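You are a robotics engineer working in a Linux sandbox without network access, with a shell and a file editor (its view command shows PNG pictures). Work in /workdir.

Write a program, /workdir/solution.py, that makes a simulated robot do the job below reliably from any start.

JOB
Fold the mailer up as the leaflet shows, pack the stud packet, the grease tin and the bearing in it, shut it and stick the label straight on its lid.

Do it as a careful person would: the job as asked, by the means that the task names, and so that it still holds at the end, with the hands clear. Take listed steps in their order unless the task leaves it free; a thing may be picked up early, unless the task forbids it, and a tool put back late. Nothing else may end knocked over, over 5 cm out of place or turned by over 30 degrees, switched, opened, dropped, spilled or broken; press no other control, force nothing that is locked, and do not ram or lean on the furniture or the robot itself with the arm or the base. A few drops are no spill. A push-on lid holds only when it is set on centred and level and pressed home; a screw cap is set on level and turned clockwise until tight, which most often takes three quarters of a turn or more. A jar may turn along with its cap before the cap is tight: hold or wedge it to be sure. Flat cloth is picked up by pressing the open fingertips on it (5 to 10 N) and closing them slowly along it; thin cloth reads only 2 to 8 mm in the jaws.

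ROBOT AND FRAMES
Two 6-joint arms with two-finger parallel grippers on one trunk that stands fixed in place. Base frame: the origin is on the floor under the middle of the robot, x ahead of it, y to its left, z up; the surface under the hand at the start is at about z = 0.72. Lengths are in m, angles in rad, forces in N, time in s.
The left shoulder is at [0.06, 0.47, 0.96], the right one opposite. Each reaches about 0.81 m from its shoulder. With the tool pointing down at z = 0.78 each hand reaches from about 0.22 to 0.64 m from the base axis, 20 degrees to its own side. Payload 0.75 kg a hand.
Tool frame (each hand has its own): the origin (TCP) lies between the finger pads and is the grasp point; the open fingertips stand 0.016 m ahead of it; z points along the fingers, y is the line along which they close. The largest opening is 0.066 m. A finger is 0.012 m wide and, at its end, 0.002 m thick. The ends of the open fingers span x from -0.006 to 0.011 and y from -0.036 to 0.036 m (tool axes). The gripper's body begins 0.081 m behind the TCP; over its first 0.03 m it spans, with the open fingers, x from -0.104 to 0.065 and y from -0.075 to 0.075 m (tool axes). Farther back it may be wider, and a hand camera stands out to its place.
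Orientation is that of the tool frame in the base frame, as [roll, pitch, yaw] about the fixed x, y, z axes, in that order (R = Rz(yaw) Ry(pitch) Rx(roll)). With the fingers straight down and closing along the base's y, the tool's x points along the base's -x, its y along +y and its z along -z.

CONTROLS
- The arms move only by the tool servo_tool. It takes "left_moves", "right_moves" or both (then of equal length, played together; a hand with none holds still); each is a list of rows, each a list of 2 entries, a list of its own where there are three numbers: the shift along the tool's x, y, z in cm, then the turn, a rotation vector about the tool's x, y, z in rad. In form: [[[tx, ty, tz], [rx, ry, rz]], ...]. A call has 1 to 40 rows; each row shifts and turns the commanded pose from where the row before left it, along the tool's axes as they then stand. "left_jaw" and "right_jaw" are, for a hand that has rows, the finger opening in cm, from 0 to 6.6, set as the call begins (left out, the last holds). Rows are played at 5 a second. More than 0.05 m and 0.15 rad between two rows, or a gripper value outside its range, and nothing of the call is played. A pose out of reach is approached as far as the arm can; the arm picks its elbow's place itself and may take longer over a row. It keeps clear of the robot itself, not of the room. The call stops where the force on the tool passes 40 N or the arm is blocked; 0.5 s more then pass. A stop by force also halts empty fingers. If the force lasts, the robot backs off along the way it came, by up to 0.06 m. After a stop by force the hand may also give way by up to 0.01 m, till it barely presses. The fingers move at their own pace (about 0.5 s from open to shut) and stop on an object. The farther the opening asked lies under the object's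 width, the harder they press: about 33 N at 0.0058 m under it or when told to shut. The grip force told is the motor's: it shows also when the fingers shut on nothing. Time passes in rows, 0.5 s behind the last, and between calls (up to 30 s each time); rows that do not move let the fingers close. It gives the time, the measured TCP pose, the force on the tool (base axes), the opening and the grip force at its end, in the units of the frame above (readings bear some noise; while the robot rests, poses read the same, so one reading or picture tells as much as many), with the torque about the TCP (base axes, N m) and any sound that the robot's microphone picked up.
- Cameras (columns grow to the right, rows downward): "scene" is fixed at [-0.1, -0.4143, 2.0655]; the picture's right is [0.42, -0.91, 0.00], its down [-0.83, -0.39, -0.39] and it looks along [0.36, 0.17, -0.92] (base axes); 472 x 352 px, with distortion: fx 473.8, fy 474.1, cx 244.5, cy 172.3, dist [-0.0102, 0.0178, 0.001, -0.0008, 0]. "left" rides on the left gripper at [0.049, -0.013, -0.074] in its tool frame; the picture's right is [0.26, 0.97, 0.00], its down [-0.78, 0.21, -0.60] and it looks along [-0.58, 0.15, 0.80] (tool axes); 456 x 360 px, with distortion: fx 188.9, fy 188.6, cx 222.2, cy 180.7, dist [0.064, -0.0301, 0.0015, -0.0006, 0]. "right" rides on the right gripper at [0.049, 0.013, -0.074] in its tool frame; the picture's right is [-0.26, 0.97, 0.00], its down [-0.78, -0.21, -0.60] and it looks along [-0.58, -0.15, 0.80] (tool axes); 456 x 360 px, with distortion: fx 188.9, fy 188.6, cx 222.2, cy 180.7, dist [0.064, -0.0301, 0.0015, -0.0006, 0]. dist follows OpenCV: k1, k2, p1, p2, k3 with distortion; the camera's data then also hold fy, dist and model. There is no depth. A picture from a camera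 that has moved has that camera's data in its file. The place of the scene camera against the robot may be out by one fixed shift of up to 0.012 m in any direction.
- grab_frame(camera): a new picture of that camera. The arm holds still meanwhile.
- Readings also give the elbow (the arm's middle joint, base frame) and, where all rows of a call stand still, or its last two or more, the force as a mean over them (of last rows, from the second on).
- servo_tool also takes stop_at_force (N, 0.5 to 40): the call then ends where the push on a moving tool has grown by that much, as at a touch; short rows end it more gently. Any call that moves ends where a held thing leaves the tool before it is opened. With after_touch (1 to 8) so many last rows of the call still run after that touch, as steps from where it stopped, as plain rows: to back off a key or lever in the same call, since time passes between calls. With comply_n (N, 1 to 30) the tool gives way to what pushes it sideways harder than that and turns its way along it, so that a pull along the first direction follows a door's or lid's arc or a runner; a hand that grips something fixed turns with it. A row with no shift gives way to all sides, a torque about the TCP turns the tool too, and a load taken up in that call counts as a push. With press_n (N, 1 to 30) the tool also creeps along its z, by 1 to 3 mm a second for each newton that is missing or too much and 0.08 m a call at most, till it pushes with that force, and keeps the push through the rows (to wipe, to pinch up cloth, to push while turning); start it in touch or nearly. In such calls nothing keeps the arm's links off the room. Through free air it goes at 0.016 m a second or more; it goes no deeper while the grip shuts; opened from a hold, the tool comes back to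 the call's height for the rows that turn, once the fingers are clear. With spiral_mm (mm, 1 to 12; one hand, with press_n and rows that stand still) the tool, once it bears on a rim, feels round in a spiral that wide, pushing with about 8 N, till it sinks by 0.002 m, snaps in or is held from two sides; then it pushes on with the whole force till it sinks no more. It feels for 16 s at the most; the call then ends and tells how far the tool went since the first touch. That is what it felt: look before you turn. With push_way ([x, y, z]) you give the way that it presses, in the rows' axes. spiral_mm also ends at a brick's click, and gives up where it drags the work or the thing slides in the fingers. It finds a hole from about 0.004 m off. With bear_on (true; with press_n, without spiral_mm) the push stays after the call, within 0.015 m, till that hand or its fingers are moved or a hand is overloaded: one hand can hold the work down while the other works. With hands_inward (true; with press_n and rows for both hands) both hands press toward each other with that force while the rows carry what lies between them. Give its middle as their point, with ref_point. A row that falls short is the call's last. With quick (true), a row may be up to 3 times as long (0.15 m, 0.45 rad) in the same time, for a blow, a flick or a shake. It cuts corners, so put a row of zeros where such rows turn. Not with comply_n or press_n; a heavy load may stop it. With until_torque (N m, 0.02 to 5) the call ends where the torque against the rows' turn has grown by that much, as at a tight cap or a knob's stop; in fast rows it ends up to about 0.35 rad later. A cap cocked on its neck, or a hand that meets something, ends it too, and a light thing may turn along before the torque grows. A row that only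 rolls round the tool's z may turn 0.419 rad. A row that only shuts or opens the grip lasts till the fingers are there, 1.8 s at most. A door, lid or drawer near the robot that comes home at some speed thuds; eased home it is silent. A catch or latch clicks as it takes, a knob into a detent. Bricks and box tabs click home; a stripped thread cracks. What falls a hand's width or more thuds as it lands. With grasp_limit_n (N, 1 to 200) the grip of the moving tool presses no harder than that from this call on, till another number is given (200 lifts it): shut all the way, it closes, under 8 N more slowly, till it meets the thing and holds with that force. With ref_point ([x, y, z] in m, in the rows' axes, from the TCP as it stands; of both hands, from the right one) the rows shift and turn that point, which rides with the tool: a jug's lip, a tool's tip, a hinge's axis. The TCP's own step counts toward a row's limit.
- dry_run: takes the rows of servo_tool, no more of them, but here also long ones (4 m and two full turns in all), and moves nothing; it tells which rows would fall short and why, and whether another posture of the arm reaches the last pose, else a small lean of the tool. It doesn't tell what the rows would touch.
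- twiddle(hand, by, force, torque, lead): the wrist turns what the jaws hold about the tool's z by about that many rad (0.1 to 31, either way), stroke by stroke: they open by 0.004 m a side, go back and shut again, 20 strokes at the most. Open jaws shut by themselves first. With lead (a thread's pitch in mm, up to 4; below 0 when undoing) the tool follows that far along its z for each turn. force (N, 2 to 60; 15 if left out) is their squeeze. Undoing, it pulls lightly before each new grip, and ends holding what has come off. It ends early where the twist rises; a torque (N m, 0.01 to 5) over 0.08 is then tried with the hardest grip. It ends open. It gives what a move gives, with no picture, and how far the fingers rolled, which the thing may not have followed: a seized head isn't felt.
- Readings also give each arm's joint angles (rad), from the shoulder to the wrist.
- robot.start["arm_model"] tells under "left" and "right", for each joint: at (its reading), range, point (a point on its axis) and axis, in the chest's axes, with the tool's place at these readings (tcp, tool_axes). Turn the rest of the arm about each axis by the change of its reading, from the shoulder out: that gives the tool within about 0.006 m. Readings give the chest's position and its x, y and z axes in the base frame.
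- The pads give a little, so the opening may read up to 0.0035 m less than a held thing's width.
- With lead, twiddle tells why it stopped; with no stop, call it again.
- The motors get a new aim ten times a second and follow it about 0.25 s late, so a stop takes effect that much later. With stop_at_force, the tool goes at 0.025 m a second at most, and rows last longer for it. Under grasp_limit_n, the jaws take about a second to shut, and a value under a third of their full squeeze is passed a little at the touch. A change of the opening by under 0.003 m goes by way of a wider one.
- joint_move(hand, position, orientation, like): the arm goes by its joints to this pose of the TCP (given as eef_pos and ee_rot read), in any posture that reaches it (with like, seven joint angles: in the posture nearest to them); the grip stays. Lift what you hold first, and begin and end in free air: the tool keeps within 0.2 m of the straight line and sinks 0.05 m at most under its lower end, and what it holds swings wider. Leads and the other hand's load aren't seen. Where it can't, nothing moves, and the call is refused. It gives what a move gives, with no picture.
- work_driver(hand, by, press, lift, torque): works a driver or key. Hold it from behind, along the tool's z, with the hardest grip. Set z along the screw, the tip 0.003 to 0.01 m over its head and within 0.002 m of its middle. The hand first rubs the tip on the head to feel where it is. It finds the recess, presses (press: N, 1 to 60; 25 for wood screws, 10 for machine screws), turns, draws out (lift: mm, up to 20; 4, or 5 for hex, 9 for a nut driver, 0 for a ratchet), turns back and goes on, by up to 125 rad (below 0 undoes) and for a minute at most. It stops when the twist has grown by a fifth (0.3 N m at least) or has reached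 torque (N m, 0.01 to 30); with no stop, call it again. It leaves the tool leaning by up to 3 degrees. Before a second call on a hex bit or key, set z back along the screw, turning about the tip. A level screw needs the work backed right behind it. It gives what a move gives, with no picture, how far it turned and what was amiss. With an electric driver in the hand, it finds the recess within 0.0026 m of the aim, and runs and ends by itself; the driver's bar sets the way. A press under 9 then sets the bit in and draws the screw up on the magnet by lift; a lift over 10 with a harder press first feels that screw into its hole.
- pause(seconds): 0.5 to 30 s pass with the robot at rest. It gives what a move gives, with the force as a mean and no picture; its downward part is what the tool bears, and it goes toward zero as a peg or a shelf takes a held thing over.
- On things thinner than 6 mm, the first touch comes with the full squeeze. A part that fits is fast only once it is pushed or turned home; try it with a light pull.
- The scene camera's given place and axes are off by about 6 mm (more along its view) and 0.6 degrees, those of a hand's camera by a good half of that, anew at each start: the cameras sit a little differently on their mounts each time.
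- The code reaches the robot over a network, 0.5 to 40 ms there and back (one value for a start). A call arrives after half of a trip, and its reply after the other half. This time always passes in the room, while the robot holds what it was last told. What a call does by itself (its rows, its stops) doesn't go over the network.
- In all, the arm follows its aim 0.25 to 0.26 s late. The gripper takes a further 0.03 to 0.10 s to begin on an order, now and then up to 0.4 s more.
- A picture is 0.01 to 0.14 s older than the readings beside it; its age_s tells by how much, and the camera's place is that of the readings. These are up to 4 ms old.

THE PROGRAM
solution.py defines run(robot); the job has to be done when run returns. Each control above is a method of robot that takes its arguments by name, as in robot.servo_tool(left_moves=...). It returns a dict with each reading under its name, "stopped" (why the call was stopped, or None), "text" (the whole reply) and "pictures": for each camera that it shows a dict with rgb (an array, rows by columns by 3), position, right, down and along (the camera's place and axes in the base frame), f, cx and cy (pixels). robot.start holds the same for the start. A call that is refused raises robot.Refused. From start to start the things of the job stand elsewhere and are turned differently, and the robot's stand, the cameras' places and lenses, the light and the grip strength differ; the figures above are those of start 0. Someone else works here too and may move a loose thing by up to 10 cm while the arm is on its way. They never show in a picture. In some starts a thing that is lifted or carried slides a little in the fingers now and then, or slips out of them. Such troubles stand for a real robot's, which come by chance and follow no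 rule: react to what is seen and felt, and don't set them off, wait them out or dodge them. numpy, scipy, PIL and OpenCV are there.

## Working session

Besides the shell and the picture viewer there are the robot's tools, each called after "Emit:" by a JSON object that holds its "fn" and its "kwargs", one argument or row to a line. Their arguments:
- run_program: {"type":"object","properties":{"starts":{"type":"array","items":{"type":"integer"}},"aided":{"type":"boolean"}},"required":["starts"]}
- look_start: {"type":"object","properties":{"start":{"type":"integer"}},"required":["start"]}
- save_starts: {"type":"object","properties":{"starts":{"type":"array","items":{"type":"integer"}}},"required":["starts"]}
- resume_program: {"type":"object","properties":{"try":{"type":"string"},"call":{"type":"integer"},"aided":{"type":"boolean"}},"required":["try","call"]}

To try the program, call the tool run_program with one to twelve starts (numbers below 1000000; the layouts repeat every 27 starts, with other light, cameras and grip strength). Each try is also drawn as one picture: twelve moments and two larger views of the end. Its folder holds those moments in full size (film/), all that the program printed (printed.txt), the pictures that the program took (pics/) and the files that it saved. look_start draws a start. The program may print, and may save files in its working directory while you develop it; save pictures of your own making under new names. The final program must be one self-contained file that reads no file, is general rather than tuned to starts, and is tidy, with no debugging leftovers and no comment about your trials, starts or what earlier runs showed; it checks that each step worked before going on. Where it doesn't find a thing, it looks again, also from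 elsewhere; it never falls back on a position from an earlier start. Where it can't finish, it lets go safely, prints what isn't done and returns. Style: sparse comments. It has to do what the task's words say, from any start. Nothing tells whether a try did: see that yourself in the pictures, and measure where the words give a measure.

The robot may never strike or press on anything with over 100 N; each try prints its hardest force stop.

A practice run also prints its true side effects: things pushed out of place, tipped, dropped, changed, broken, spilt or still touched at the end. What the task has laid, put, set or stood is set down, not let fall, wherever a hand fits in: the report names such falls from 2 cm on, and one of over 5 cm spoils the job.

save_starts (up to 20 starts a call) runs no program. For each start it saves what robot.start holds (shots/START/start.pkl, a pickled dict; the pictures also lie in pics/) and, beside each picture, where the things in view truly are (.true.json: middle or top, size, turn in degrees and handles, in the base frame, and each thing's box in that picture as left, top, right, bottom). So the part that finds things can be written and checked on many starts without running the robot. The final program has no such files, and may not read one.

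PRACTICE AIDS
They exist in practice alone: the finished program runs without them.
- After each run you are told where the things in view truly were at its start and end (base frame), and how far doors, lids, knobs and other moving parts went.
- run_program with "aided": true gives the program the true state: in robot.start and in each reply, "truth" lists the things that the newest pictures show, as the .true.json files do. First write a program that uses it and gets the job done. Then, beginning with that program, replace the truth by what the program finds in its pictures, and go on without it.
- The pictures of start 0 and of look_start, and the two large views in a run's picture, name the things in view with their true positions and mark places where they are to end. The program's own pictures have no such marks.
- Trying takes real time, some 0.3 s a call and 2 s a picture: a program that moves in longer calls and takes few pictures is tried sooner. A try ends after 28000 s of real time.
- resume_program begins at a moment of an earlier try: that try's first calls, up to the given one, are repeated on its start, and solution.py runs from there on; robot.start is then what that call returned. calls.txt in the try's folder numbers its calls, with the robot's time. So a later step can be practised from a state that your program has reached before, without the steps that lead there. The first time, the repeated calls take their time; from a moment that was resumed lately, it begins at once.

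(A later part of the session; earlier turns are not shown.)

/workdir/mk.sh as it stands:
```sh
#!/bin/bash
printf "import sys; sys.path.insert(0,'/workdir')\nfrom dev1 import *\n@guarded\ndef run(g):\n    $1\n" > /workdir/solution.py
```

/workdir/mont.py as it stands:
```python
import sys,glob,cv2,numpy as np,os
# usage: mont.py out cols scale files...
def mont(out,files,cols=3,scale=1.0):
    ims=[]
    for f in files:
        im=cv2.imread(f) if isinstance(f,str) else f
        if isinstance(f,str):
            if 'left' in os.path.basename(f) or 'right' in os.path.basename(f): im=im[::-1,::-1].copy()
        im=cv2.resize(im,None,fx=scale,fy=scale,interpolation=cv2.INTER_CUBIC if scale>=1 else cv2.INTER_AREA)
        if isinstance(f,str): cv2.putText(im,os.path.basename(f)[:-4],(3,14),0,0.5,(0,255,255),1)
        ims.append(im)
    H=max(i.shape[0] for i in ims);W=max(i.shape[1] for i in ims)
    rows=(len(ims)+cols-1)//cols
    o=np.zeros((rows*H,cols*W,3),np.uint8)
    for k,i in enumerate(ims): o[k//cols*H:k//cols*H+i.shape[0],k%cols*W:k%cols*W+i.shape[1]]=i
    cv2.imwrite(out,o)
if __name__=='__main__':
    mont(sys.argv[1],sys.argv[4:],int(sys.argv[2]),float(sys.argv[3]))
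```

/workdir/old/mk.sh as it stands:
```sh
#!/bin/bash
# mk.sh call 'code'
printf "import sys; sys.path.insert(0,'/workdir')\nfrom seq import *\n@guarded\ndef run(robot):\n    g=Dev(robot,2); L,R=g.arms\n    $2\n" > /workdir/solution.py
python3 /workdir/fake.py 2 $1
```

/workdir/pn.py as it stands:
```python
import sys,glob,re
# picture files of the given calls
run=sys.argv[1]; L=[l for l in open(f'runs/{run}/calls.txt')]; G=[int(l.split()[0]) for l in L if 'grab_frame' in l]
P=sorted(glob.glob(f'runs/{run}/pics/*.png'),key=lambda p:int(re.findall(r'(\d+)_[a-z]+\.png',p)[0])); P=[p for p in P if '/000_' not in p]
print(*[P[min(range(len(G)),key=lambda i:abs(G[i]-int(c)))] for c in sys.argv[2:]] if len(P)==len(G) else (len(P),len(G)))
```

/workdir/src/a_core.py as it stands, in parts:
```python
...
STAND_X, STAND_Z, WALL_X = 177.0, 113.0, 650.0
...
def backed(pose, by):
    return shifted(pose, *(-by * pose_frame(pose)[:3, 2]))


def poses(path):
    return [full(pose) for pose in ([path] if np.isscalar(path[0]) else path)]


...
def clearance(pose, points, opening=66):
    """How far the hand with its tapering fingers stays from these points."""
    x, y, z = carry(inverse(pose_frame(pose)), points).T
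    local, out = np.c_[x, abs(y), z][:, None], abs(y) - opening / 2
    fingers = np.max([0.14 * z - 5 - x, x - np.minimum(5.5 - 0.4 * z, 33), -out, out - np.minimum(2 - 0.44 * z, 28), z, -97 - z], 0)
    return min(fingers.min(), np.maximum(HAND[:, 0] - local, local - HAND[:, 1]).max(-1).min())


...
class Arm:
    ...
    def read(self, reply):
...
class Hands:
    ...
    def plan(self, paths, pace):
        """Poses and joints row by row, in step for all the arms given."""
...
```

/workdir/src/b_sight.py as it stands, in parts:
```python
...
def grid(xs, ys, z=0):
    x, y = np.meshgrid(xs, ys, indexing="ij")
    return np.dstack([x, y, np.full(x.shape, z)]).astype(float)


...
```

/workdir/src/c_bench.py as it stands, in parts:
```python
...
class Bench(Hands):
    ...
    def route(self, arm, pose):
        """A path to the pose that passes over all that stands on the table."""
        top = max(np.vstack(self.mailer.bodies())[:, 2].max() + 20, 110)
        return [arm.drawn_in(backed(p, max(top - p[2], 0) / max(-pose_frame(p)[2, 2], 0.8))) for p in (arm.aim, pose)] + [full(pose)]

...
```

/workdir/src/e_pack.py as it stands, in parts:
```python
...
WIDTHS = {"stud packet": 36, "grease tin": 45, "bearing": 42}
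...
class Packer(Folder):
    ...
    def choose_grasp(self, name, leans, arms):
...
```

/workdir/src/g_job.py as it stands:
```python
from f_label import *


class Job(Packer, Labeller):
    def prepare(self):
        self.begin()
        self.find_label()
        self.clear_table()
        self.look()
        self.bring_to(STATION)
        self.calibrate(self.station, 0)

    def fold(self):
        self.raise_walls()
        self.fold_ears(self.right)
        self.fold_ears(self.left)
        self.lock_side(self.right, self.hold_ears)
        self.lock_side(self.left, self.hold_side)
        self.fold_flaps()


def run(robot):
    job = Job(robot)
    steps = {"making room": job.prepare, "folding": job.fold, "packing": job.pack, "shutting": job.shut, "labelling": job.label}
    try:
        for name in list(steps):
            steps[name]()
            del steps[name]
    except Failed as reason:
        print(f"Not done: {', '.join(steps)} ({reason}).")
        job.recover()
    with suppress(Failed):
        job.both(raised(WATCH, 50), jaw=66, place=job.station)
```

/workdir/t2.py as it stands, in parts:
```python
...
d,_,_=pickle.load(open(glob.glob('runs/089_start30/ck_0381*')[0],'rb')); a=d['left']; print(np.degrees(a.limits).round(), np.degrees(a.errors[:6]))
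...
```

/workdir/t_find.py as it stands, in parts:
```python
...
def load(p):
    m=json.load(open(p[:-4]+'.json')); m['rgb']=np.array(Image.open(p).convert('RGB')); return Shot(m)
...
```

View /workdir/v/a.png

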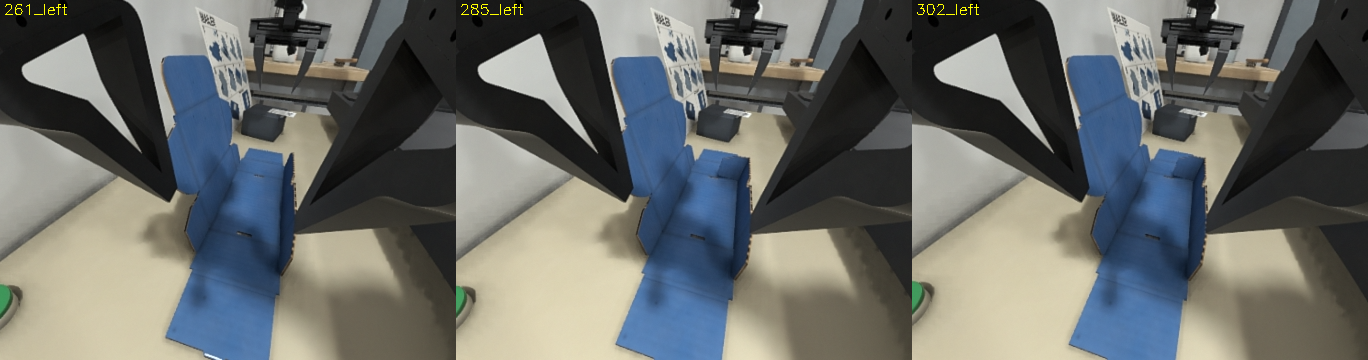

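```bash
cd /workdir && sed -n '497,522p' runs/096_start63/calls.txt | sed 's/ s servo_tool//;s/ s grab_frame/G/' | tr '\n' ';'; python3 mont.py v/a.png 3 1 $(python3 pn.py 096_start63 484 487 514) $(python3 pn.py 096_start80 47 50 65); python3 - <<'P'
import json,subprocess
for p in subprocess.check_output('python3 pn.py 096_start63 484 487 508 511 514 517',shell=True,text=True).split(): m=json.load(open(p[:-4]+'.json')); print(p[-14:],[round(v,3) for v in m['position']+m['along']])
P
```

```text
497 919.0;498 919.9;499 919.9G;500 921.7;501 925.5;502 926.5;503 926.5G;504 926.5G;505 931.1;506 936.7;507 937.6;508 937.6G;509 938.8;510 943.1;511 944.0;512 944.0G;513 946.4;514 947.3;515 947.3G;516 949.1;517 950.0;518 950.0G;519 951.6;520 953.0;521 961.6;522 965.8;s/531_left.png [0.222, 0.05, 1.017, 0.602, 0.179, -0.778]
s/534_left.png [0.384, 0.05, 1.02, 0.604, 0.194, -0.773]
s/556_left.png [0.224, 0.053, 1.012, 0.596, 0.191, -0.78]
s/560_left.png [0.49, 0.292, 0.911, 0.479, -0.14, -0.866]
s/563_left.png [0.484, 0.305, 0.845, 0.48, -0.147, -0.865]
s/566_left.png [0.481, 0.307, 0.821, 0.478, -0.15, -0.865]
```

View /workdir/v/a.png

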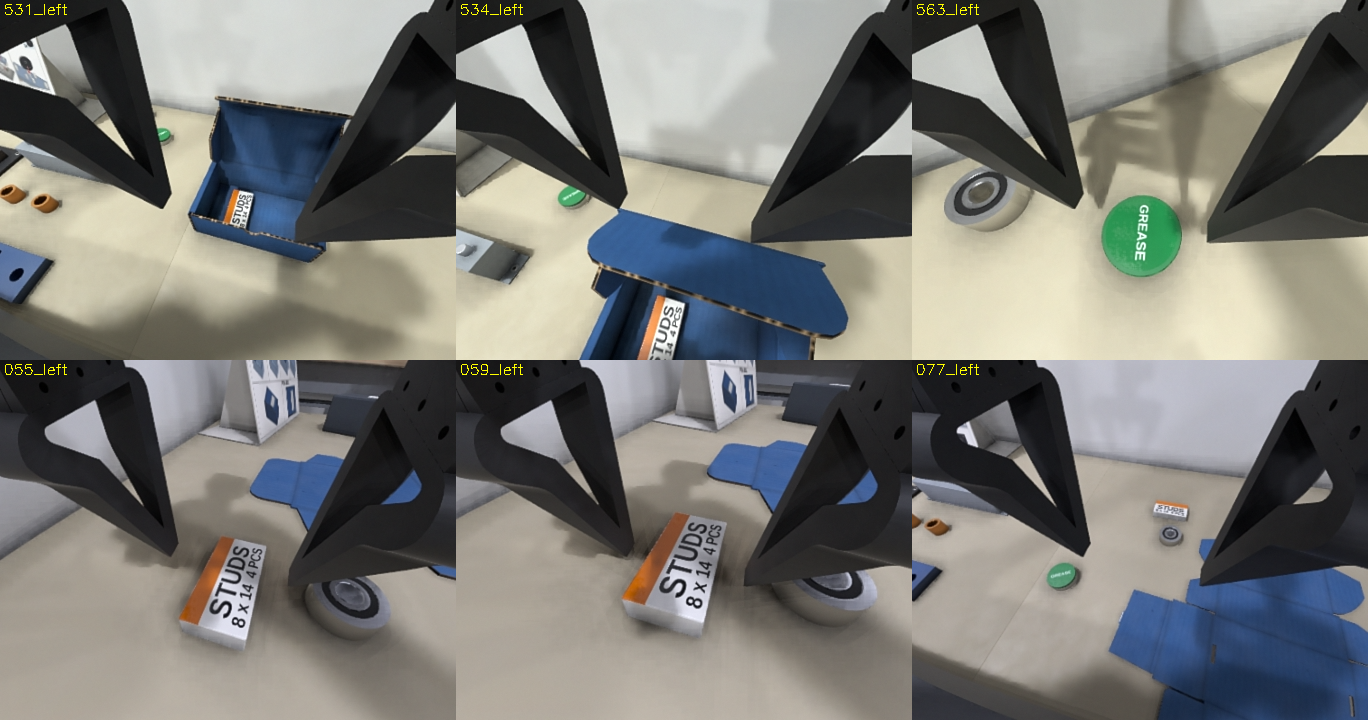

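```bash
cd /workdir && python3 mont.py v/a.png 3 1 $(python3 pn.py 096_start63 477 480 499); ./mk.sh "g.begin(); g.find_label(); g.clear_table()\n    for x,y,z in THING_VIEWS+LABEL_VIEWS:\n        try: g.travel(g.left if y>0 else g.right,(x,y,z,0,0,0)); g.say('view',x,y,z,f((g.left if y>0 else g.right).force))\n        except Failed as e: g.say('FAIL',x,y,z,f(g.left.pose()),f(g.right.pose())); g.robot.grab_frame(camera='scene'); g.recover()"
```

```text
(no output)
```

Emit:
{"fn": "run_program", "kwargs": {
  "starts": [63,80],
  "aided": true
}}

```text
start 63: the program ran to its end; ended at 178 s after 109 calls; force stops 0; side effects: none; picture: runs/097_start63/film.png
truly, at the start (base frame, m): mailer middle [0.283, -0.18, 0.721], turned -84.0 degrees; stud packet middle [0.425, 0.023, 0.728], turned -99.0 degrees; mailer inside top [0.287, -0.18, 0.723], turned -84.0 degrees; grease tin middle [0.339, 0.132, 0.728], turned 145.0 degrees; bearing middle [0.504, 0.061, 0.728], turned 37.0 degrees; label middle [0.357, -0.501, 0.795], turned -96.0 degrees; label feeder middle [0.402, -0.505, 0.757], turned -96.0 degrees; mailer right lid wing middle [0.455, -0.263, 0.721], turned to 0.0 degrees (shut 90.0, open 0.0); mailer right back ear middle [0.374, -0.279, 0.721], turned to 0.0 degrees (shut 90.0, open 0.0); leaflet middle [0.569, -0.597, 0.863], turned -88.0 degrees; mailer right inner wall middle [0.302, -0.365, 0.721], turned to -0.0 degrees (shut 90.0, open 0.0); mailer left inner wall middle [0.265, 0.005, 0.721], turned to -0.0 degrees (shut 90.0, open 0.0); mailer right wall top middle [0.298, -0.332, 0.721], turned to -0.0 degrees (shut 90.0, open 0.0); mailer left wall top middle [0.268, -0.028, 0.721], turned to -0.0 degrees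 (shut 90.0, open 0.0); mailer right outer wall middle [0.295, -0.298, 0.721], turned to -0.0 degrees (shut 90.0, open 0.0); mailer left outer wall middle [0.272, -0.062, 0.721], turned to -0.0 degrees (shut 90.0, open 0.0)
truly, at the end (base frame, m): mailer middle [0.283, -0.18, 0.721], turned -84.0 degrees; stud packet middle [0.582, 0.315, 0.728], turned 35.0 degrees; mailer inside top [0.287, -0.18, 0.723], turned -84.0 degrees; grease tin middle [0.593, 0.233, 0.728], turned 151.0 degrees; bearing middle [0.584, 0.379, 0.728], turned 100.0 degrees; label middle [0.357, -0.501, 0.795], turned -96.0 degrees; staking punch middle [0.393, 0.336, 0.757], turned -90.0 degrees; spacer bush middle [0.308, 0.4, 0.731], turned -90.0 degrees; punch plate middle [0.208, 0.41, 0.746], turned -90.0 degrees; mailer right inner wall middle [0.302, -0.365, 0.721], turned to -0.0 degrees (shut 90.0, open 0.0); label feeder middle [0.402, -0.505, 0.757], turned -96.0 degrees; mailer right wall top middle [0.298, -0.332, 0.721], turned to -0.0 degrees (shut 90.0, open 0.0); mailer right front ear middle [0.214, -0.295, 0.721], turned to -0.0 degrees (shut 90.0, open 0.0); mailer right outer wall middle [0.295, -0.298, 0.721], turned to -0.0 degrees (shut 90.0, open 0.0); mailer right back ear middle [0.374, -0.279, 0.721], turned to 0.0 degrees (shut 90.0, open 0.0); mailer front wall middle [0.202, -0.188, 0.721], turned to 0.0 degrees (shut 90.0, open 0.0)
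truly, parts that move: mailer right lid wing turns from 90 (shut) to 0 (open) degrees: 0 at the start, 0 to 0 on the way, 0 at the end; mailer right back ear turns from 90 (shut) to 0 (open) degrees: 0 at the start, 0 to 0 on the way, 0 at the end; mailer right inner wall turns from 90 (shut) to 0 (open) degrees: -0 at the start, -0 to -0 on the way, -0 at the end; mailer left inner wall turns from 90 (shut) to 0 (open) degrees: -0 at the start, -0 to -0 on the way, -0 at the end; mailer right wall top turns from 90 (shut) to 0 (open) degrees: -0 at the start, -0 to -0 on the way, -0 at the end; mailer left wall top turns from 90 (shut) to 0 (open) degrees: -0 at the start, -0 to -0 on the way, -0 at the end; mailer right outer wall turns from 90 (shut) to 0 (open) degrees: -0 at the start, -0 to -0 on the way, -0 at the end; mailer left outer wall turns from 90 (shut) to 0 (open) degrees: -0 at the start, -0 to -0 on the way, -0 at the end

start 80: the program ran to its end; ended at 219 s after 138 calls; force stops 0; side effects: none; picture: runs/097_start80/film.png
truly, at the start (base frame, m): mailer middle [0.263, -0.113, 0.721], turned -96.0 degrees; stud packet middle [0.523, 0.064, 0.728], turned -93.0 degrees; mailer inside top [0.267, -0.113, 0.723], turned -96.0 degrees; grease tin middle [0.322, 0.217, 0.728], turned -59.0 degrees; bearing middle [0.452, 0.058, 0.728], turned 53.0 degrees; label middle [0.287, -0.48, 0.795], turned -115.0 degrees; mailer left inner wall middle [0.282, 0.072, 0.721], turned to -0.0 degrees (shut 90.0, open 0.0); mailer left wall top middle [0.279, 0.039, 0.721], turned to -0.0 degrees (shut 90.0, open 0.0); mailer left outer wall middle [0.275, 0.006, 0.721], turned to -0.0 degrees (shut 90.0, open 0.0); mailer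 left back ear middle [0.354, -0.014, 0.721], turned to 0.0 degrees (shut 90.0, open 0.0); mailer left lid wing middle [0.435, -0.031, 0.721], turned to 0.0 degrees (shut 90.0, open 0.0); mailer left front ear middle [0.194, 0.003, 0.721], turned to -0.0 degrees (shut 90.0, open 0.0); mailer right back ear middle [0.332, -0.228, 0.721], turned to 0.0 degrees (shut 90.0, open 0.0); mailer right lid wing middle [0.414, -0.228, 0.721], turned to 0.0 degrees (shut 90.0, open 0.0); mailer back wall middle [0.345, -0.121, 0.721], turned to -0.0 degrees (shut 90.0, open 0.0); mailer right outer wall middle [0.251, -0.231, 0.721], turned to -0.0 degrees (shut 90.0, open 0.0)
truly, at the end (base frame, m): mailer middle [0.263, -0.113, 0.721], turned -96.0 degrees; stud packet middle [0.589, 0.373, 0.728], turned 60.0 degrees; mailer inside top [0.267, -0.113, 0.723], turned -96.0 degrees; grease tin middle [0.59, 0.223, 0.728], turned -50.0 degrees; bearing middle [0.588, 0.291, 0.728], turned -105.0 degrees; label middle [0.287, -0.48, 0.795], turned -115.0 degrees; label feeder middle [0.328, -0.499, 0.757], turned -115.0 degrees; mailer right inner wall middle [0.244, -0.297, 0.721], turned to -0.0 degrees (shut 90.0, open 0.0); mailer left inner wall middle [0.282, 0.072, 0.721], turned to -0.0 degrees (shut 90.0, open 0.0); mailer right wall top middle [0.247, -0.265, 0.721], turned to -0.0 degrees (shut 90.0, open 0.0); mailer left wall top middle [0.279, 0.039, 0.721], turned to -0.0 degrees (shut 90.0, open 0.0); mailer right outer wall middle [0.251, -0.231, 0.721], turned to -0.0 degrees (shut 90.0, open 0.0); mailer right back ear middle [0.332, -0.228, 0.721], turned to 0.0 degrees (shut 90.0, open 0.0); mailer right front ear middle [0.172, -0.211, 0.721], turned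 to -0.0 degrees (shut 90.0, open 0.0); mailer left outer wall middle [0.275, 0.006, 0.721], turned to -0.0 degrees (shut 90.0, open 0.0); mailer left back ear middle [0.354, -0.014, 0.721], turned to 0.0 degrees (shut 90.0, open 0.0)
truly, parts that move: mailer left inner wall turns from 90 (shut) to 0 (open) degrees: -0 at the start, -0 to -0 on the way, -0 at the end; mailer left wall top turns from 90 (shut) to 0 (open) degrees: -0 at the start, -0 to -0 on the way, -0 at the end; mailer left outer wall turns from 90 (shut) to 0 (open) degrees: -0 at the start, -0 to -0 on the way, -0 at the end; mailer left back ear turns from 90 (shut) to 0 (open) degrees: 0 at the start, 0 to 0 on the way, 0 at the end; mailer left lid wing turns from 90 (shut) to 0 (open) degrees: 0 at the start, 0 to 0 on the way, 0 at the end; mailer left front ear turns from 90 (shut) to 0 (open) degrees: -0 at the start, -0 to -0 on the way, -0 at the end; mailer right back ear turns from 90 (shut) to 0 (open) degrees: 0 at the start, 0 to 0 on the way, 0 at the end; mailer right lid wing turns from 90 (shut) to 0 (open) degrees: 0 at the start, 0 to 0 on the way, 0 at the end
```

```bash
cd /workdir && cut -c1-200 runs/097_start63/out.txt; echo; cut -c1-200 runs/097_start80/out.txt
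```

```text
cal (283.2 -179.3 -84.6) gauge (0.2 0.7)
  parked#57 bearing (582 374 0)
  parked#74 stud packet (580 309 32)
  parked#90 grease tin (591 229 0)
view 270 70 205 (0 -1 -3)
view 430 70 205 (-7 8 -2)
view 430 250 205 (5 -4 1)
view 270 250 205 (3 -4 0)
view 480 380 190 (-7 1 -2)
view 350 160 190 (-4 4 -1)
view 250 350 190 (2 -2 0)
view 430 -100 205 (-6 -6 -1)
view 270 -100 205 (3 5 0)
view 235 160 190 (0 4 0)
view 235 10 190 (-3 7 -1)
view 480 160 170 (-6 4 -2)
view 350 300 170 (4 -3 -1)
view 270 -400 260 (2 2 0)
view 270 -500 260 (-3 1 -2)
view 350 -330 230 (-4 -3 -1)
view 350 -560 230 (-3 2 -2)
view 230 -450 220 (4 -1 1)

cal (264.3 -108.5 -95.4) gauge (1.3 4.5)
  parked#57 stud packet (584 378 60)
  !#69 stopped in row 9 (left hand): the held thing left the tool; the commanded pose is now the measured one
RECOVER#70 Slipped('stopped in row 9 (left hand): the held thing left the tool; the commanded pose is now the measured one') ['clear_table:165', 'park:96', 'park:150', 'bear:117']
  parked#103 bearing (582 296 0)
  parked#119 grease tin (585 229 0)
view 270 70 205 (1 0 -1)
view 430 70 205 (-6 7 -1)
view 430 250 205 (4 -3 0)
view 270 250 205 (1 -1 -1)
view 480 380 190 (-5 1 -1)
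view 350 160 190 (-4 4 -1)
view 250 350 190 (2 -3 -1)
view 430 -100 205 (-5 -5 -1)
view 270 -100 205 (3 5 0)
view 235 160 190 (-2 3 -1)
view 235 10 190 (-2 5 0)
view 480 160 170 (-6 5 0)
view 350 300 170 (3 -3 -1)
view 270 -400 260 (2 2 1)
view 270 -500 260 (-3 1 -2)
view 350 -330 230 (-3 -2 0)
view 350 -560 230 (-3 1 -1)
view 230 -450 220 (3 0 1)
```

View /workdir/v/a.png

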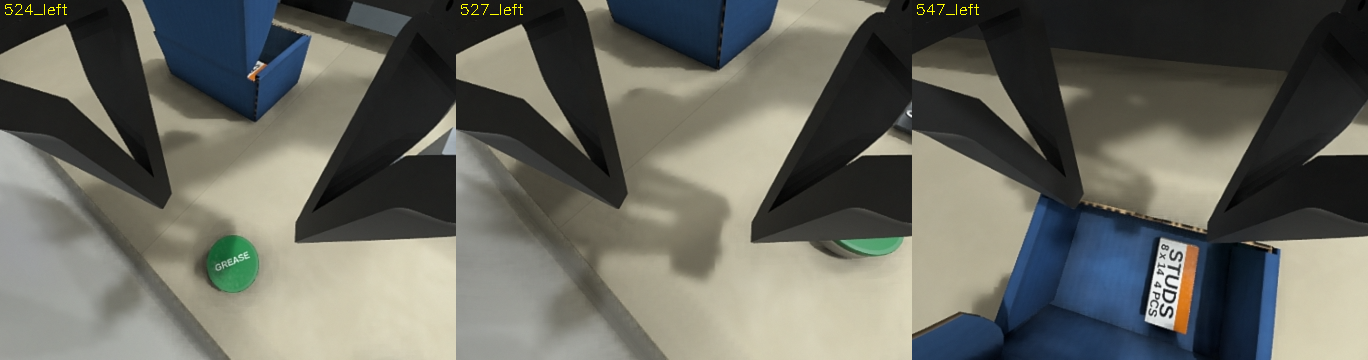

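```bash
cd /workdir && cat > solution.py <<'P'
def run(robot):
    s = robot.start
    print(s["stopped"], [s[k] for k in ("left_eef_pos", "left_ee_rot", "left_ft_force", "left_opening", "left_joint angles", "left_elbow", "right_eef_pos")])
    print([(t["name"], t["centre"]) for t in robot.grab_frame(camera="scene").get("truth", []) if t["name"] in ("stud packet", "grease tin", "bearing")])
    robot.grab_frame(camera="left")
    robot.grab_frame(camera="right")
P
```

```text
(no output)
```

Emit:
{"fn": "resume_program", "kwargs": {
  "try": "096_start80",
  "call": 53,
  "aided": true
}}

```text
start 80: the program ran to its end; ended at 75 s after 3 calls; force stops 0; side effects: none; picture: runs/098_start80/film.png
truly, at the start (base frame, m): mailer middle [0.263, -0.113, 0.721], turned -96.0 degrees; stud packet middle [0.523, 0.064, 0.728], turned -93.0 degrees; mailer inside top [0.267, -0.113, 0.723], turned -96.0 degrees; grease tin middle [0.322, 0.217, 0.728], turned -59.0 degrees; bearing middle [0.452, 0.058, 0.728], turned 53.0 degrees; label middle [0.287, -0.48, 0.795], turned -115.0 degrees; mailer left inner wall middle [0.282, 0.072, 0.721], turned to -0.0 degrees (shut 90.0, open 0.0); mailer left wall top middle [0.279, 0.039, 0.721], turned to -0.0 degrees (shut 90.0, open 0.0); mailer left outer wall middle [0.275, 0.006, 0.721], turned to -0.0 degrees (shut 90.0, open 0.0); mailer left back ear middle [0.354, -0.014, 0.721], turned to 0.0 degrees (shut 90.0, open 0.0); mailer left lid wing middle [0.435, -0.031, 0.721], turned to 0.0 degrees (shut 90.0, open 0.0); mailer left front ear middle [0.194, 0.003, 0.721], turned to -0.0 degrees (shut 90.0, open 0.0); mailer right back ear middle [0.332, -0.228, 0.721], turned to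 0.0 degrees (shut 90.0, open 0.0); mailer right lid wing middle [0.414, -0.228, 0.721], turned to 0.0 degrees (shut 90.0, open 0.0); mailer back wall middle [0.345, -0.121, 0.721], turned to -0.0 degrees (shut 90.0, open 0.0); mailer right outer wall middle [0.251, -0.231, 0.721], turned to -0.0 degrees (shut 90.0, open 0.0)
truly, at the end (base frame, m): mailer middle [0.263, -0.113, 0.721], turned -96.0 degrees; stud packet middle [0.52, 0.068, 0.728], turned -90.0 degrees; mailer inside top [0.267, -0.113, 0.723], turned -96.0 degrees; grease tin middle [0.322, 0.217, 0.728], turned -59.0 degrees; bearing middle [0.452, 0.058, 0.728], turned 53.0 degrees; label middle [0.287, -0.48, 0.795], turned -115.0 degrees; mailer left lid wing middle [0.435, -0.031, 0.721], turned to 0.0 degrees (shut 90.0, open 0.0); mailer left back ear middle [0.354, -0.014, 0.721], turned to 0.0 degrees (shut 90.0, open 0.0); mailer tuck flap middle [0.501, -0.137, 0.721], turned to -0.0 degrees (shut 90.0, open 0.0); mailer left inner wall middle [0.282, 0.072, 0.721], turned to -0.0 degrees (shut 90.0, open 0.0); mailer lid middle [0.425, -0.129, 0.721], turned to -0.0 degrees (shut 90.0, open 0.0); mailer left wall top middle [0.279, 0.039, 0.721], turned to -0.0 degrees (shut 90.0, open 0.0); label feeder middle [0.328, -0.499, 0.757], turned -115.0 degrees; mailer left outer wall middle [0.275, 0.006, 0.721], turned to -0.0 degrees (shut 90.0, open 0.0); mailer back wall middle [0.345, -0.121, 0.721], turned to -0.0 degrees (shut 90.0, open 0.0); mailer right inner wall middle [0.244, -0.297, 0.721], turned to -0.0 degrees (shut 90.0, open 0.0)
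truly, parts that move: mailer left inner wall turns from 90 (shut) to 0 (open) degrees: -0 at the start, -0 to -0 on the way, -0 at the end; mailer left wall top turns from 90 (shut) to 0 (open) degrees: -0 at the start, -0 to -0 on the way, -0 at the end; mailer left outer wall turns from 90 (shut) to 0 (open) degrees: -0 at the start, -0 to -0 on the way, -0 at the end; mailer left back ear turns from 90 (shut) to 0 (open) degrees: 0 at the start, 0 to 0 on the way, 0 at the end; mailer left lid wing turns from 90 (shut) to 0 (open) degrees: 0 at the start, 0 to 0 on the way, 0 at the end; mailer left front ear turns from 90 (shut) to 0 (open) degrees: -0 at the start, -0 to -0 on the way, -0 at the end; mailer right back ear turns from 90 (shut) to 0 (open) degrees: 0 at the start, 0 to 0 on the way, 0 at the end; mailer right lid wing turns from 90 (shut) to 0 (open) degrees: 0 at the start, 0 to 0 on the way, 0 at the end
stopped in row 8 (left hand): the held thing left the tool; the commanded pose is now the measured one [[0.5257, 0.1027, 0.7736], [-3.049, 0.176, 2.016], [-5.8, 5.2, 2.4], 0.0, [0.611, 1.021, 0.0, 0.878, 0.183, 1.143, -0.592], [0.2947, 0.306, 1.0656], [0.2667, -0.4097, 0.9996]]
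[('stud packet', [0.52, 0.068, 0.728]), ('grease tin', [0.322, 0.217, 0.728]), ('bearing', [0.452, 0.058, 0.728])]
```

Emit:
{"fn": "resume_program", "kwargs": {
  "try": "096_start63",
  "call": 488,
  "aided": true
}}

```text
start 63: the program ran to its end; ended at 905 s after 3 calls; force stops 1, the hardest at 40 N; side effects: none; picture: runs/099_start63/film.png
truly, at the start (base frame, m): mailer middle [0.283, -0.18, 0.721], turned -84.0 degrees; stud packet middle [0.425, 0.023, 0.728], turned -99.0 degrees; mailer inside top [0.287, -0.18, 0.723], turned -84.0 degrees; grease tin middle [0.339, 0.132, 0.728], turned 145.0 degrees; bearing middle [0.504, 0.061, 0.728], turned 37.0 degrees; label middle [0.357, -0.501, 0.795], turned -96.0 degrees; label feeder middle [0.402, -0.505, 0.757], turned -96.0 degrees; mailer right lid wing middle [0.455, -0.263, 0.721], turned to 0.0 degrees (shut 90.0, open 0.0); mailer right back ear middle [0.374, -0.279, 0.721], turned to 0.0 degrees (shut 90.0, open 0.0); leaflet middle [0.569, -0.597, 0.863], turned -88.0 degrees; mailer right inner wall middle [0.302, -0.365, 0.721], turned to -0.0 degrees (shut 90.0, open 0.0); mailer left inner wall middle [0.265, 0.005, 0.721], turned to -0.0 degrees (shut 90.0, open 0.0); mailer right wall top middle [0.298, -0.332, 0.721], turned to -0.0 degrees (shut 90.0, open 0.0); mailer left wall top middle [0.268, -0.028, 0.721], turned to -0.0 degrees (shut 90.0, open 0.0); mailer right outer wall middle [0.295, -0.298, 0.721], turned to -0.0 degrees (shut 90.0, open 0.0); mailer left outer wall middle [0.272, -0.062, 0.721], turned to -0.0 degrees (shut 90.0, open 0.0)
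truly, at the end (base frame, m): mailer middle [0.379, 0.054, 0.721], turned -91.0 degrees; stud packet middle [0.377, 0.083, 0.731], turned 0.0 degrees; mailer inside top [0.383, 0.054, 0.723], turned -91.0 degrees; grease tin middle [0.516, 0.3, 0.728], turned 149.0 degrees; bearing middle [0.585, 0.379, 0.728], turned 100.0 degrees; label middle [0.357, -0.501, 0.795], turned -96.0 degrees; mailer left lid wing middle [0.421, 0.129, 0.834], turned to 93.5 degrees (shut 90.0, open 0.0); staking punch middle [0.393, 0.336, 0.757], turned -90.0 degrees; mailer tuck flap middle [0.425, 0.053, 0.897], turned to 61.3 degrees (shut 90.0, open 0.0); staking punch middle [0.393, 0.382, 0.757], turned -90.0 degrees; mailer left wall top middle [0.38, 0.139, 0.782], turned to 91.4 degrees (shut 90.0, open 0.0); mailer lid middle [0.442, 0.053, 0.832], turned to 0.1 degrees (shut 90.0, open 0.0); mailer left back ear middle [0.412, 0.139, 0.753], turned to 89.4 degrees (shut 90.0, open 0.0); mailer left outer wall middle [0.38, 0.143, 0.752], turned to 89.5 degrees (shut 90.0, open 0.0); mailer left inner wall middle [0.38, 0.135, 0.753], turned to 87.9 degrees (shut 90.0, open 0.0); label feeder middle [0.402, -0.505, 0.757], turned -96.0 degrees
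truly, parts that move: mailer right lid wing turns from 90 (shut) to 0 (open) degrees: 0 at the start, -5 to 172 on the way, 95 at the end; mailer right back ear turns from 90 (shut) to 0 (open) degrees: 0 at the start, -4.7 to 156.3 on the way, 89.4 at the end; mailer right inner wall turns from 90 (shut) to 0 (open) degrees: -0 at the start, -0 to 106.8 on the way, 88.9 at the end; mailer left inner wall turns from 90 (shut) to 0 (open) degrees: -0 at the start, -0 to 110.5 on the way, 87.9 at the end; mailer right wall top turns from 90 (shut) to 0 (open) degrees: -0 at the start, -1.2 to 98.4 on the way, 90.4 at the end; mailer left wall top turns from 90 (shut) to 0 (open) degrees: -0 at the start, -0.5 to 94 on the way, 91.4 at the end; mailer right outer wall turns from 90 (shut) to 0 (open) degrees: -0 at the start, -3.8 to 90.4 on the way, 89.5 at the end; mailer left outer wall turns from 90 (shut) to 0 (open) degrees: -0 at the start, -0.1 to 90.5 on the way, 89.5 at the end
stopped in row 12 (left hand): the force on the tool passed its limit at 40 N (the readings are from after the stop); the commanded pose is now the measured one [[0.5351, 0.2668, 0.9398], [3.084, -0.115, 2.616], [-4.8, 2.7, -2.1], 0.066, [0.431, 0.698, 0.0, 0.918, -0.068, 1.635, -0.099], [0.2774, 0.3694, 1.1494], [0.3352, -0.3013, 0.9351]]
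[('stud packet', [0.377, 0.083, 0.731]), ('grease tin', [0.516, 0.3, 0.728]), ('bearing', [0.585, 0.379, 0.728])]
```

```bash
cd /workdir && cat > t_wall.py <<'P'
import sys,glob,pickle,re; sys.path.insert(0,'src')
from g_job import *
import e_pack
from multiprocessing import Pool
old=e_pack.bounds
def new(x,y): return np.vstack([old(x,y)]+[grid([max(WALL_X,x+28)],range(-300,481,15),z).reshape(-1,3) for z in range(275,400,20)])
def one(d):
    L=open(d+'/out.txt').read().split('\n'); i=[k for k,l in enumerate(L) if 'packed stud' in l]
    if not i: return ''
    n=int(re.findall(r'look#(\d+)',L[i[0]-2])[0]); g=Job.__new__(Job); vars(g).update(pickle.load(open(glob.glob(f'{d}/ck_{n:04d}_*')[0],'rb'))[0]); o=d[5:]
    for name in WIDTHS:
        R=[]
        for b in (old,new):
            e_pack.bounds=b; c=g.choose_grasp(name,(-8,0,-15,8),[g.left]); R.append(c and (c[1],round(c[2][5])))
            if b is old and c: room=min(clearance(p,new(*g.things[name][:2]),66) for p,q in g.plan({g.left:poses(g.route(g.left,backed(c[2],90)))},30)[g.left])
        o+=f' | {name[:2]} {R[0]} room {room:.0f}'+(f' -> {R[1]}' if R[0]!=R[1] else '')
    return o
if __name__=='__main__': print(*Pool(2).map(one,sorted(glob.glob('runs/090_*'))),sep='\n')
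P
timeout 560 python3 t_wall.py; python3 mont.py v/a.png 3 1 $(ls runs/099_start63/pics/*.png | tail -3)
```

```text
multiprocessing.pool.RemoteTraceback: 
"""
Traceback (most recent call last):
  File "/workdir/t_wall.py", line 10, in one
    n=int(re.findall(r'look#(\d+)',L[i[0]-2])[0]); g=Job.__new__(Job); vars(g).update(pickle.load(open(glob.glob(f'{d}/ck_{n:04d}_*')[0],'rb'))[0]); o=d[5:]
          ~~~~~~~~~~~~~~~~~~~~~~~~~~~~~~~~~~~^^^
IndexError: list index out of range
"""

The above exception was the direct cause of the following exception:

Traceback (most recent call last):
  File "/workdir/t_wall.py", line 18, in <module>
    if __name__=='__main__': print(*Pool(2).map(one,sorted(glob.glob('runs/090_*'))),sep='\n')
                                    ~~~~~~~~~~~^^^^^^^^^^^^^^^^^^^^^^^^^^^^^^^^^^^^^
IndexError: list index out of range
```

View /workdir/v/a.png

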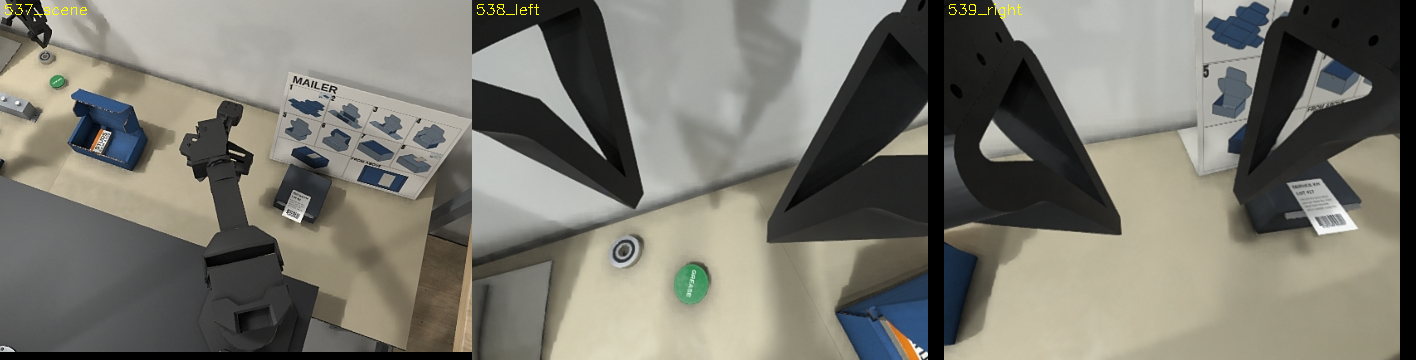

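```bash
cd /workdir && sed -i "s|n=int(re.findall(r'look#(\\\\d+)',L\[i\[0\]-2\])\[0\])|n=int(re.findall(r'look#(\\\\d+)',''.join(L[:i[0]]))[-2])|" t_wall.py && timeout 560 python3 t_wall.py 2>&1 | tail -14; grep -n "^def clearance" -A14 src/*.py; grep -n "def drawn_in" -A14 src/a_core.py
```

```text
090_start29 | st (-8, -141) room 20 | gr (-8, -138) room 16 | be (-8, -134) room 13
090_start31 | st (-8, -148) room 18 | gr (-15, -136) room 26 | be (-8, -142) room 18
090_start37 | st (-8, -148) room 18 | gr (-8, -142) room 18 | be (-15, -136) room 26
090_start38 | st (-8, -145) room 19 | gr (-15, -121) room 15 | be (-8, -128) room 11
090_start39 | st (-8, -148) room 19 | gr (-15, -132) room 21 | be (-8, -136) room 14
090_start40 | st (-8, -152) room 17 | gr (-15, -125) room 19 | be (-15, -138) room 23
090_start42 | st (-8, -140) room 18 | gr (-15, -137) room 21 | be (-15, -124) room 18
090_start43 | st (-8, -144) room 17 | gr (-8, -128) room 10 | be (-15, -121) room 14
090_start46 | st (-8, -140) room 15 | gr (-8, -138) room 13 | be (-8, -124) room 7
090_start47 | st (-8, -138) room 13 | gr (-15, -131) room 22 | be (-15, -116) room 15
090_start50 | st (-15, -132) room 22 | gr (-8, -138) room 18 | be (-8, -135) room 14
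090_start52 | st (-8, -140) room 17 | gr (-15, -123) room 16 | be (-15, -127) room 19
src/a_core.py:140:def clearance(pose, points, opening=66):
src/a_core.py-141-    """How far the hand with its tapering fingers stays from these points."""
src/a_core.py-142-    x, y, z = carry(inverse(pose_frame(pose)), points).T
src/a_core.py-143-    local, out = np.c_[x, abs(y), z][:, None], abs(y) - opening / 2
src/a_core.py-144-    fingers = np.max([0.14 * z - 5 - x, x - np.minimum(5.5 - 0.4 * z, 33), -out, out - np.minimum(2 - 0.44 * z, 28), z, -97 - z], 0)
src/a_core.py-145-    return min(fingers.min(), np.maximum(HAND[:, 0] - local, local - HAND[:, 1]).max(-1).min())
src/a_core.py-146-
src/a_core.py-147-
src/a_core.py-148-def mirrored(pose):
src/a_core.py-149-    return full(pose) * (-1, 1, 1, -1, 1, -1, -1, 1, 1) + full((0, 0, 0, 0, 0, 180))
src/a_core.py-150-
src/a_core.py-151-
src/a_core.py-152-def squared(axes):
src/a_core.py-153-    u, _, v = np.linalg.svd(np.array(axes).T)
src/a_core.py-154-    return u @ v
215:    def drawn_in(self, pose):
216-        """The pose, brought toward the shoulder if it lies near the end of the arm's reach."""
217-        return shifted(pose, *(heading(bearing(self.points[1] - pose[:3])) * max(self.overreach(pose) + 10, 0)))
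218-
219-    def sag(self, q, push):
220-        """How far the joints yield to the arm's weight and to the hand's push."""
221-        a, p, axes = self.chain(q)
222-        wrist = np.cross(axes, p[4] - p)[:, 2]
223-        tool = np.cross(axes, a[:3, 3] - p)
224-        return (wrist * (0, 25, 34, 0, 0, 0) + tool[:, 2] * (0, 16, 6, 20, 0, 0)) * 1e-6 + tool @ push / STIFFNESS
225-
226-    def read(self, reply):
227-        roll, pitch, yaw = reply[self.name + "_ee_rot"]
228-        rotation = turn((0, 0, yaw)) @ turn((0, pitch, 0)) @ turn((roll, 0, 0))
229-        self.reading = frame(np.array(reply[self.name + "_eef_pos"]) * 1000 - (0, 0, TABLE), rotation)
```

```bash
cd /workdir && grep -n "def bounds" -A25 src/e_pack.py && cat build.sh && wc -l src/*.py
```

```text
13:def bounds(x, y):
14-    """Points on the wall and on the part of the table that is someone else's; both lie beyond a thing at x, y."""
15-    wall, line = max(WALL_X, x + 28), max(350, y + 50 if x < 520 else 0)
16-    blocks = ([wall], range(-300, 481, 15), 260), (range(500, 650, 15), [480], 260), (range(200, 490, 12), np.arange(line, 440, 12), 60)
17-    return np.vstack([grid(xs, ys, z).reshape(-1, 3) for xs, ys, top in blocks for z in range(15, top, 20)])
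18-
19-
20-def footprint(name):
21-    if name == "stud packet":
22-        return grid(np.linspace(-35, 35, 11), np.linspace(-18, 18, 6), 14).reshape(-1, 3)
23-    return np.array([(*(radius * heading(angle)), 14) for radius in (8, 15, 22) for angle in range(0, 360, 15)])
24-
25-
26-class Packer(Folder):
27-    def neighbours(self, name):
28-        return np.vstack([carry(flat(*self.things[other]), footprint(other)) for other in WIDTHS if other != name])
29-
30-    def obstacles(self, name):
31-        card = np.vstack([carry(a, panel.points) for a, panel in zip(self.mailer.frames(), PANELS.values())])
32-        return np.vstack([STAND, bounds(*self.things[name][:2]), card[card[:, 2] > 10], self.neighbours(name)])
33-
34-    def stances(self, arm, point, leans, obstacles, z=5, opening=66):
35-        """Poses of the hand round a point on the table, each with the cost of its being cramped and its lean."""
36-        away = bearing(point - arm.points[1, :2])
37-        for spin in away + np.arange(-140, 141, 10):
38-            for lean in leans:
#!/bin/bash
cd /workdir && python3 - <<'P'
import glob,re
parts=[re.sub(r'^from \w_\w+ import \*\n| *self.peek\(.*\n','',open(f).read()).strip('\n') for f in sorted(glob.glob('src/[a-z]_*.py'))]
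open('solution.py','w').write('\n\n\n'.join(parts)+'\n')
P
wc -l solution.py
  346 src/a_core.py
  350 src/b_sight.py
  183 src/c_bench.py
  492 src/d_fold.py
  222 src/e_pack.py
  114 src/f_label.py
   33 src/g_job.py
 1740 total
```

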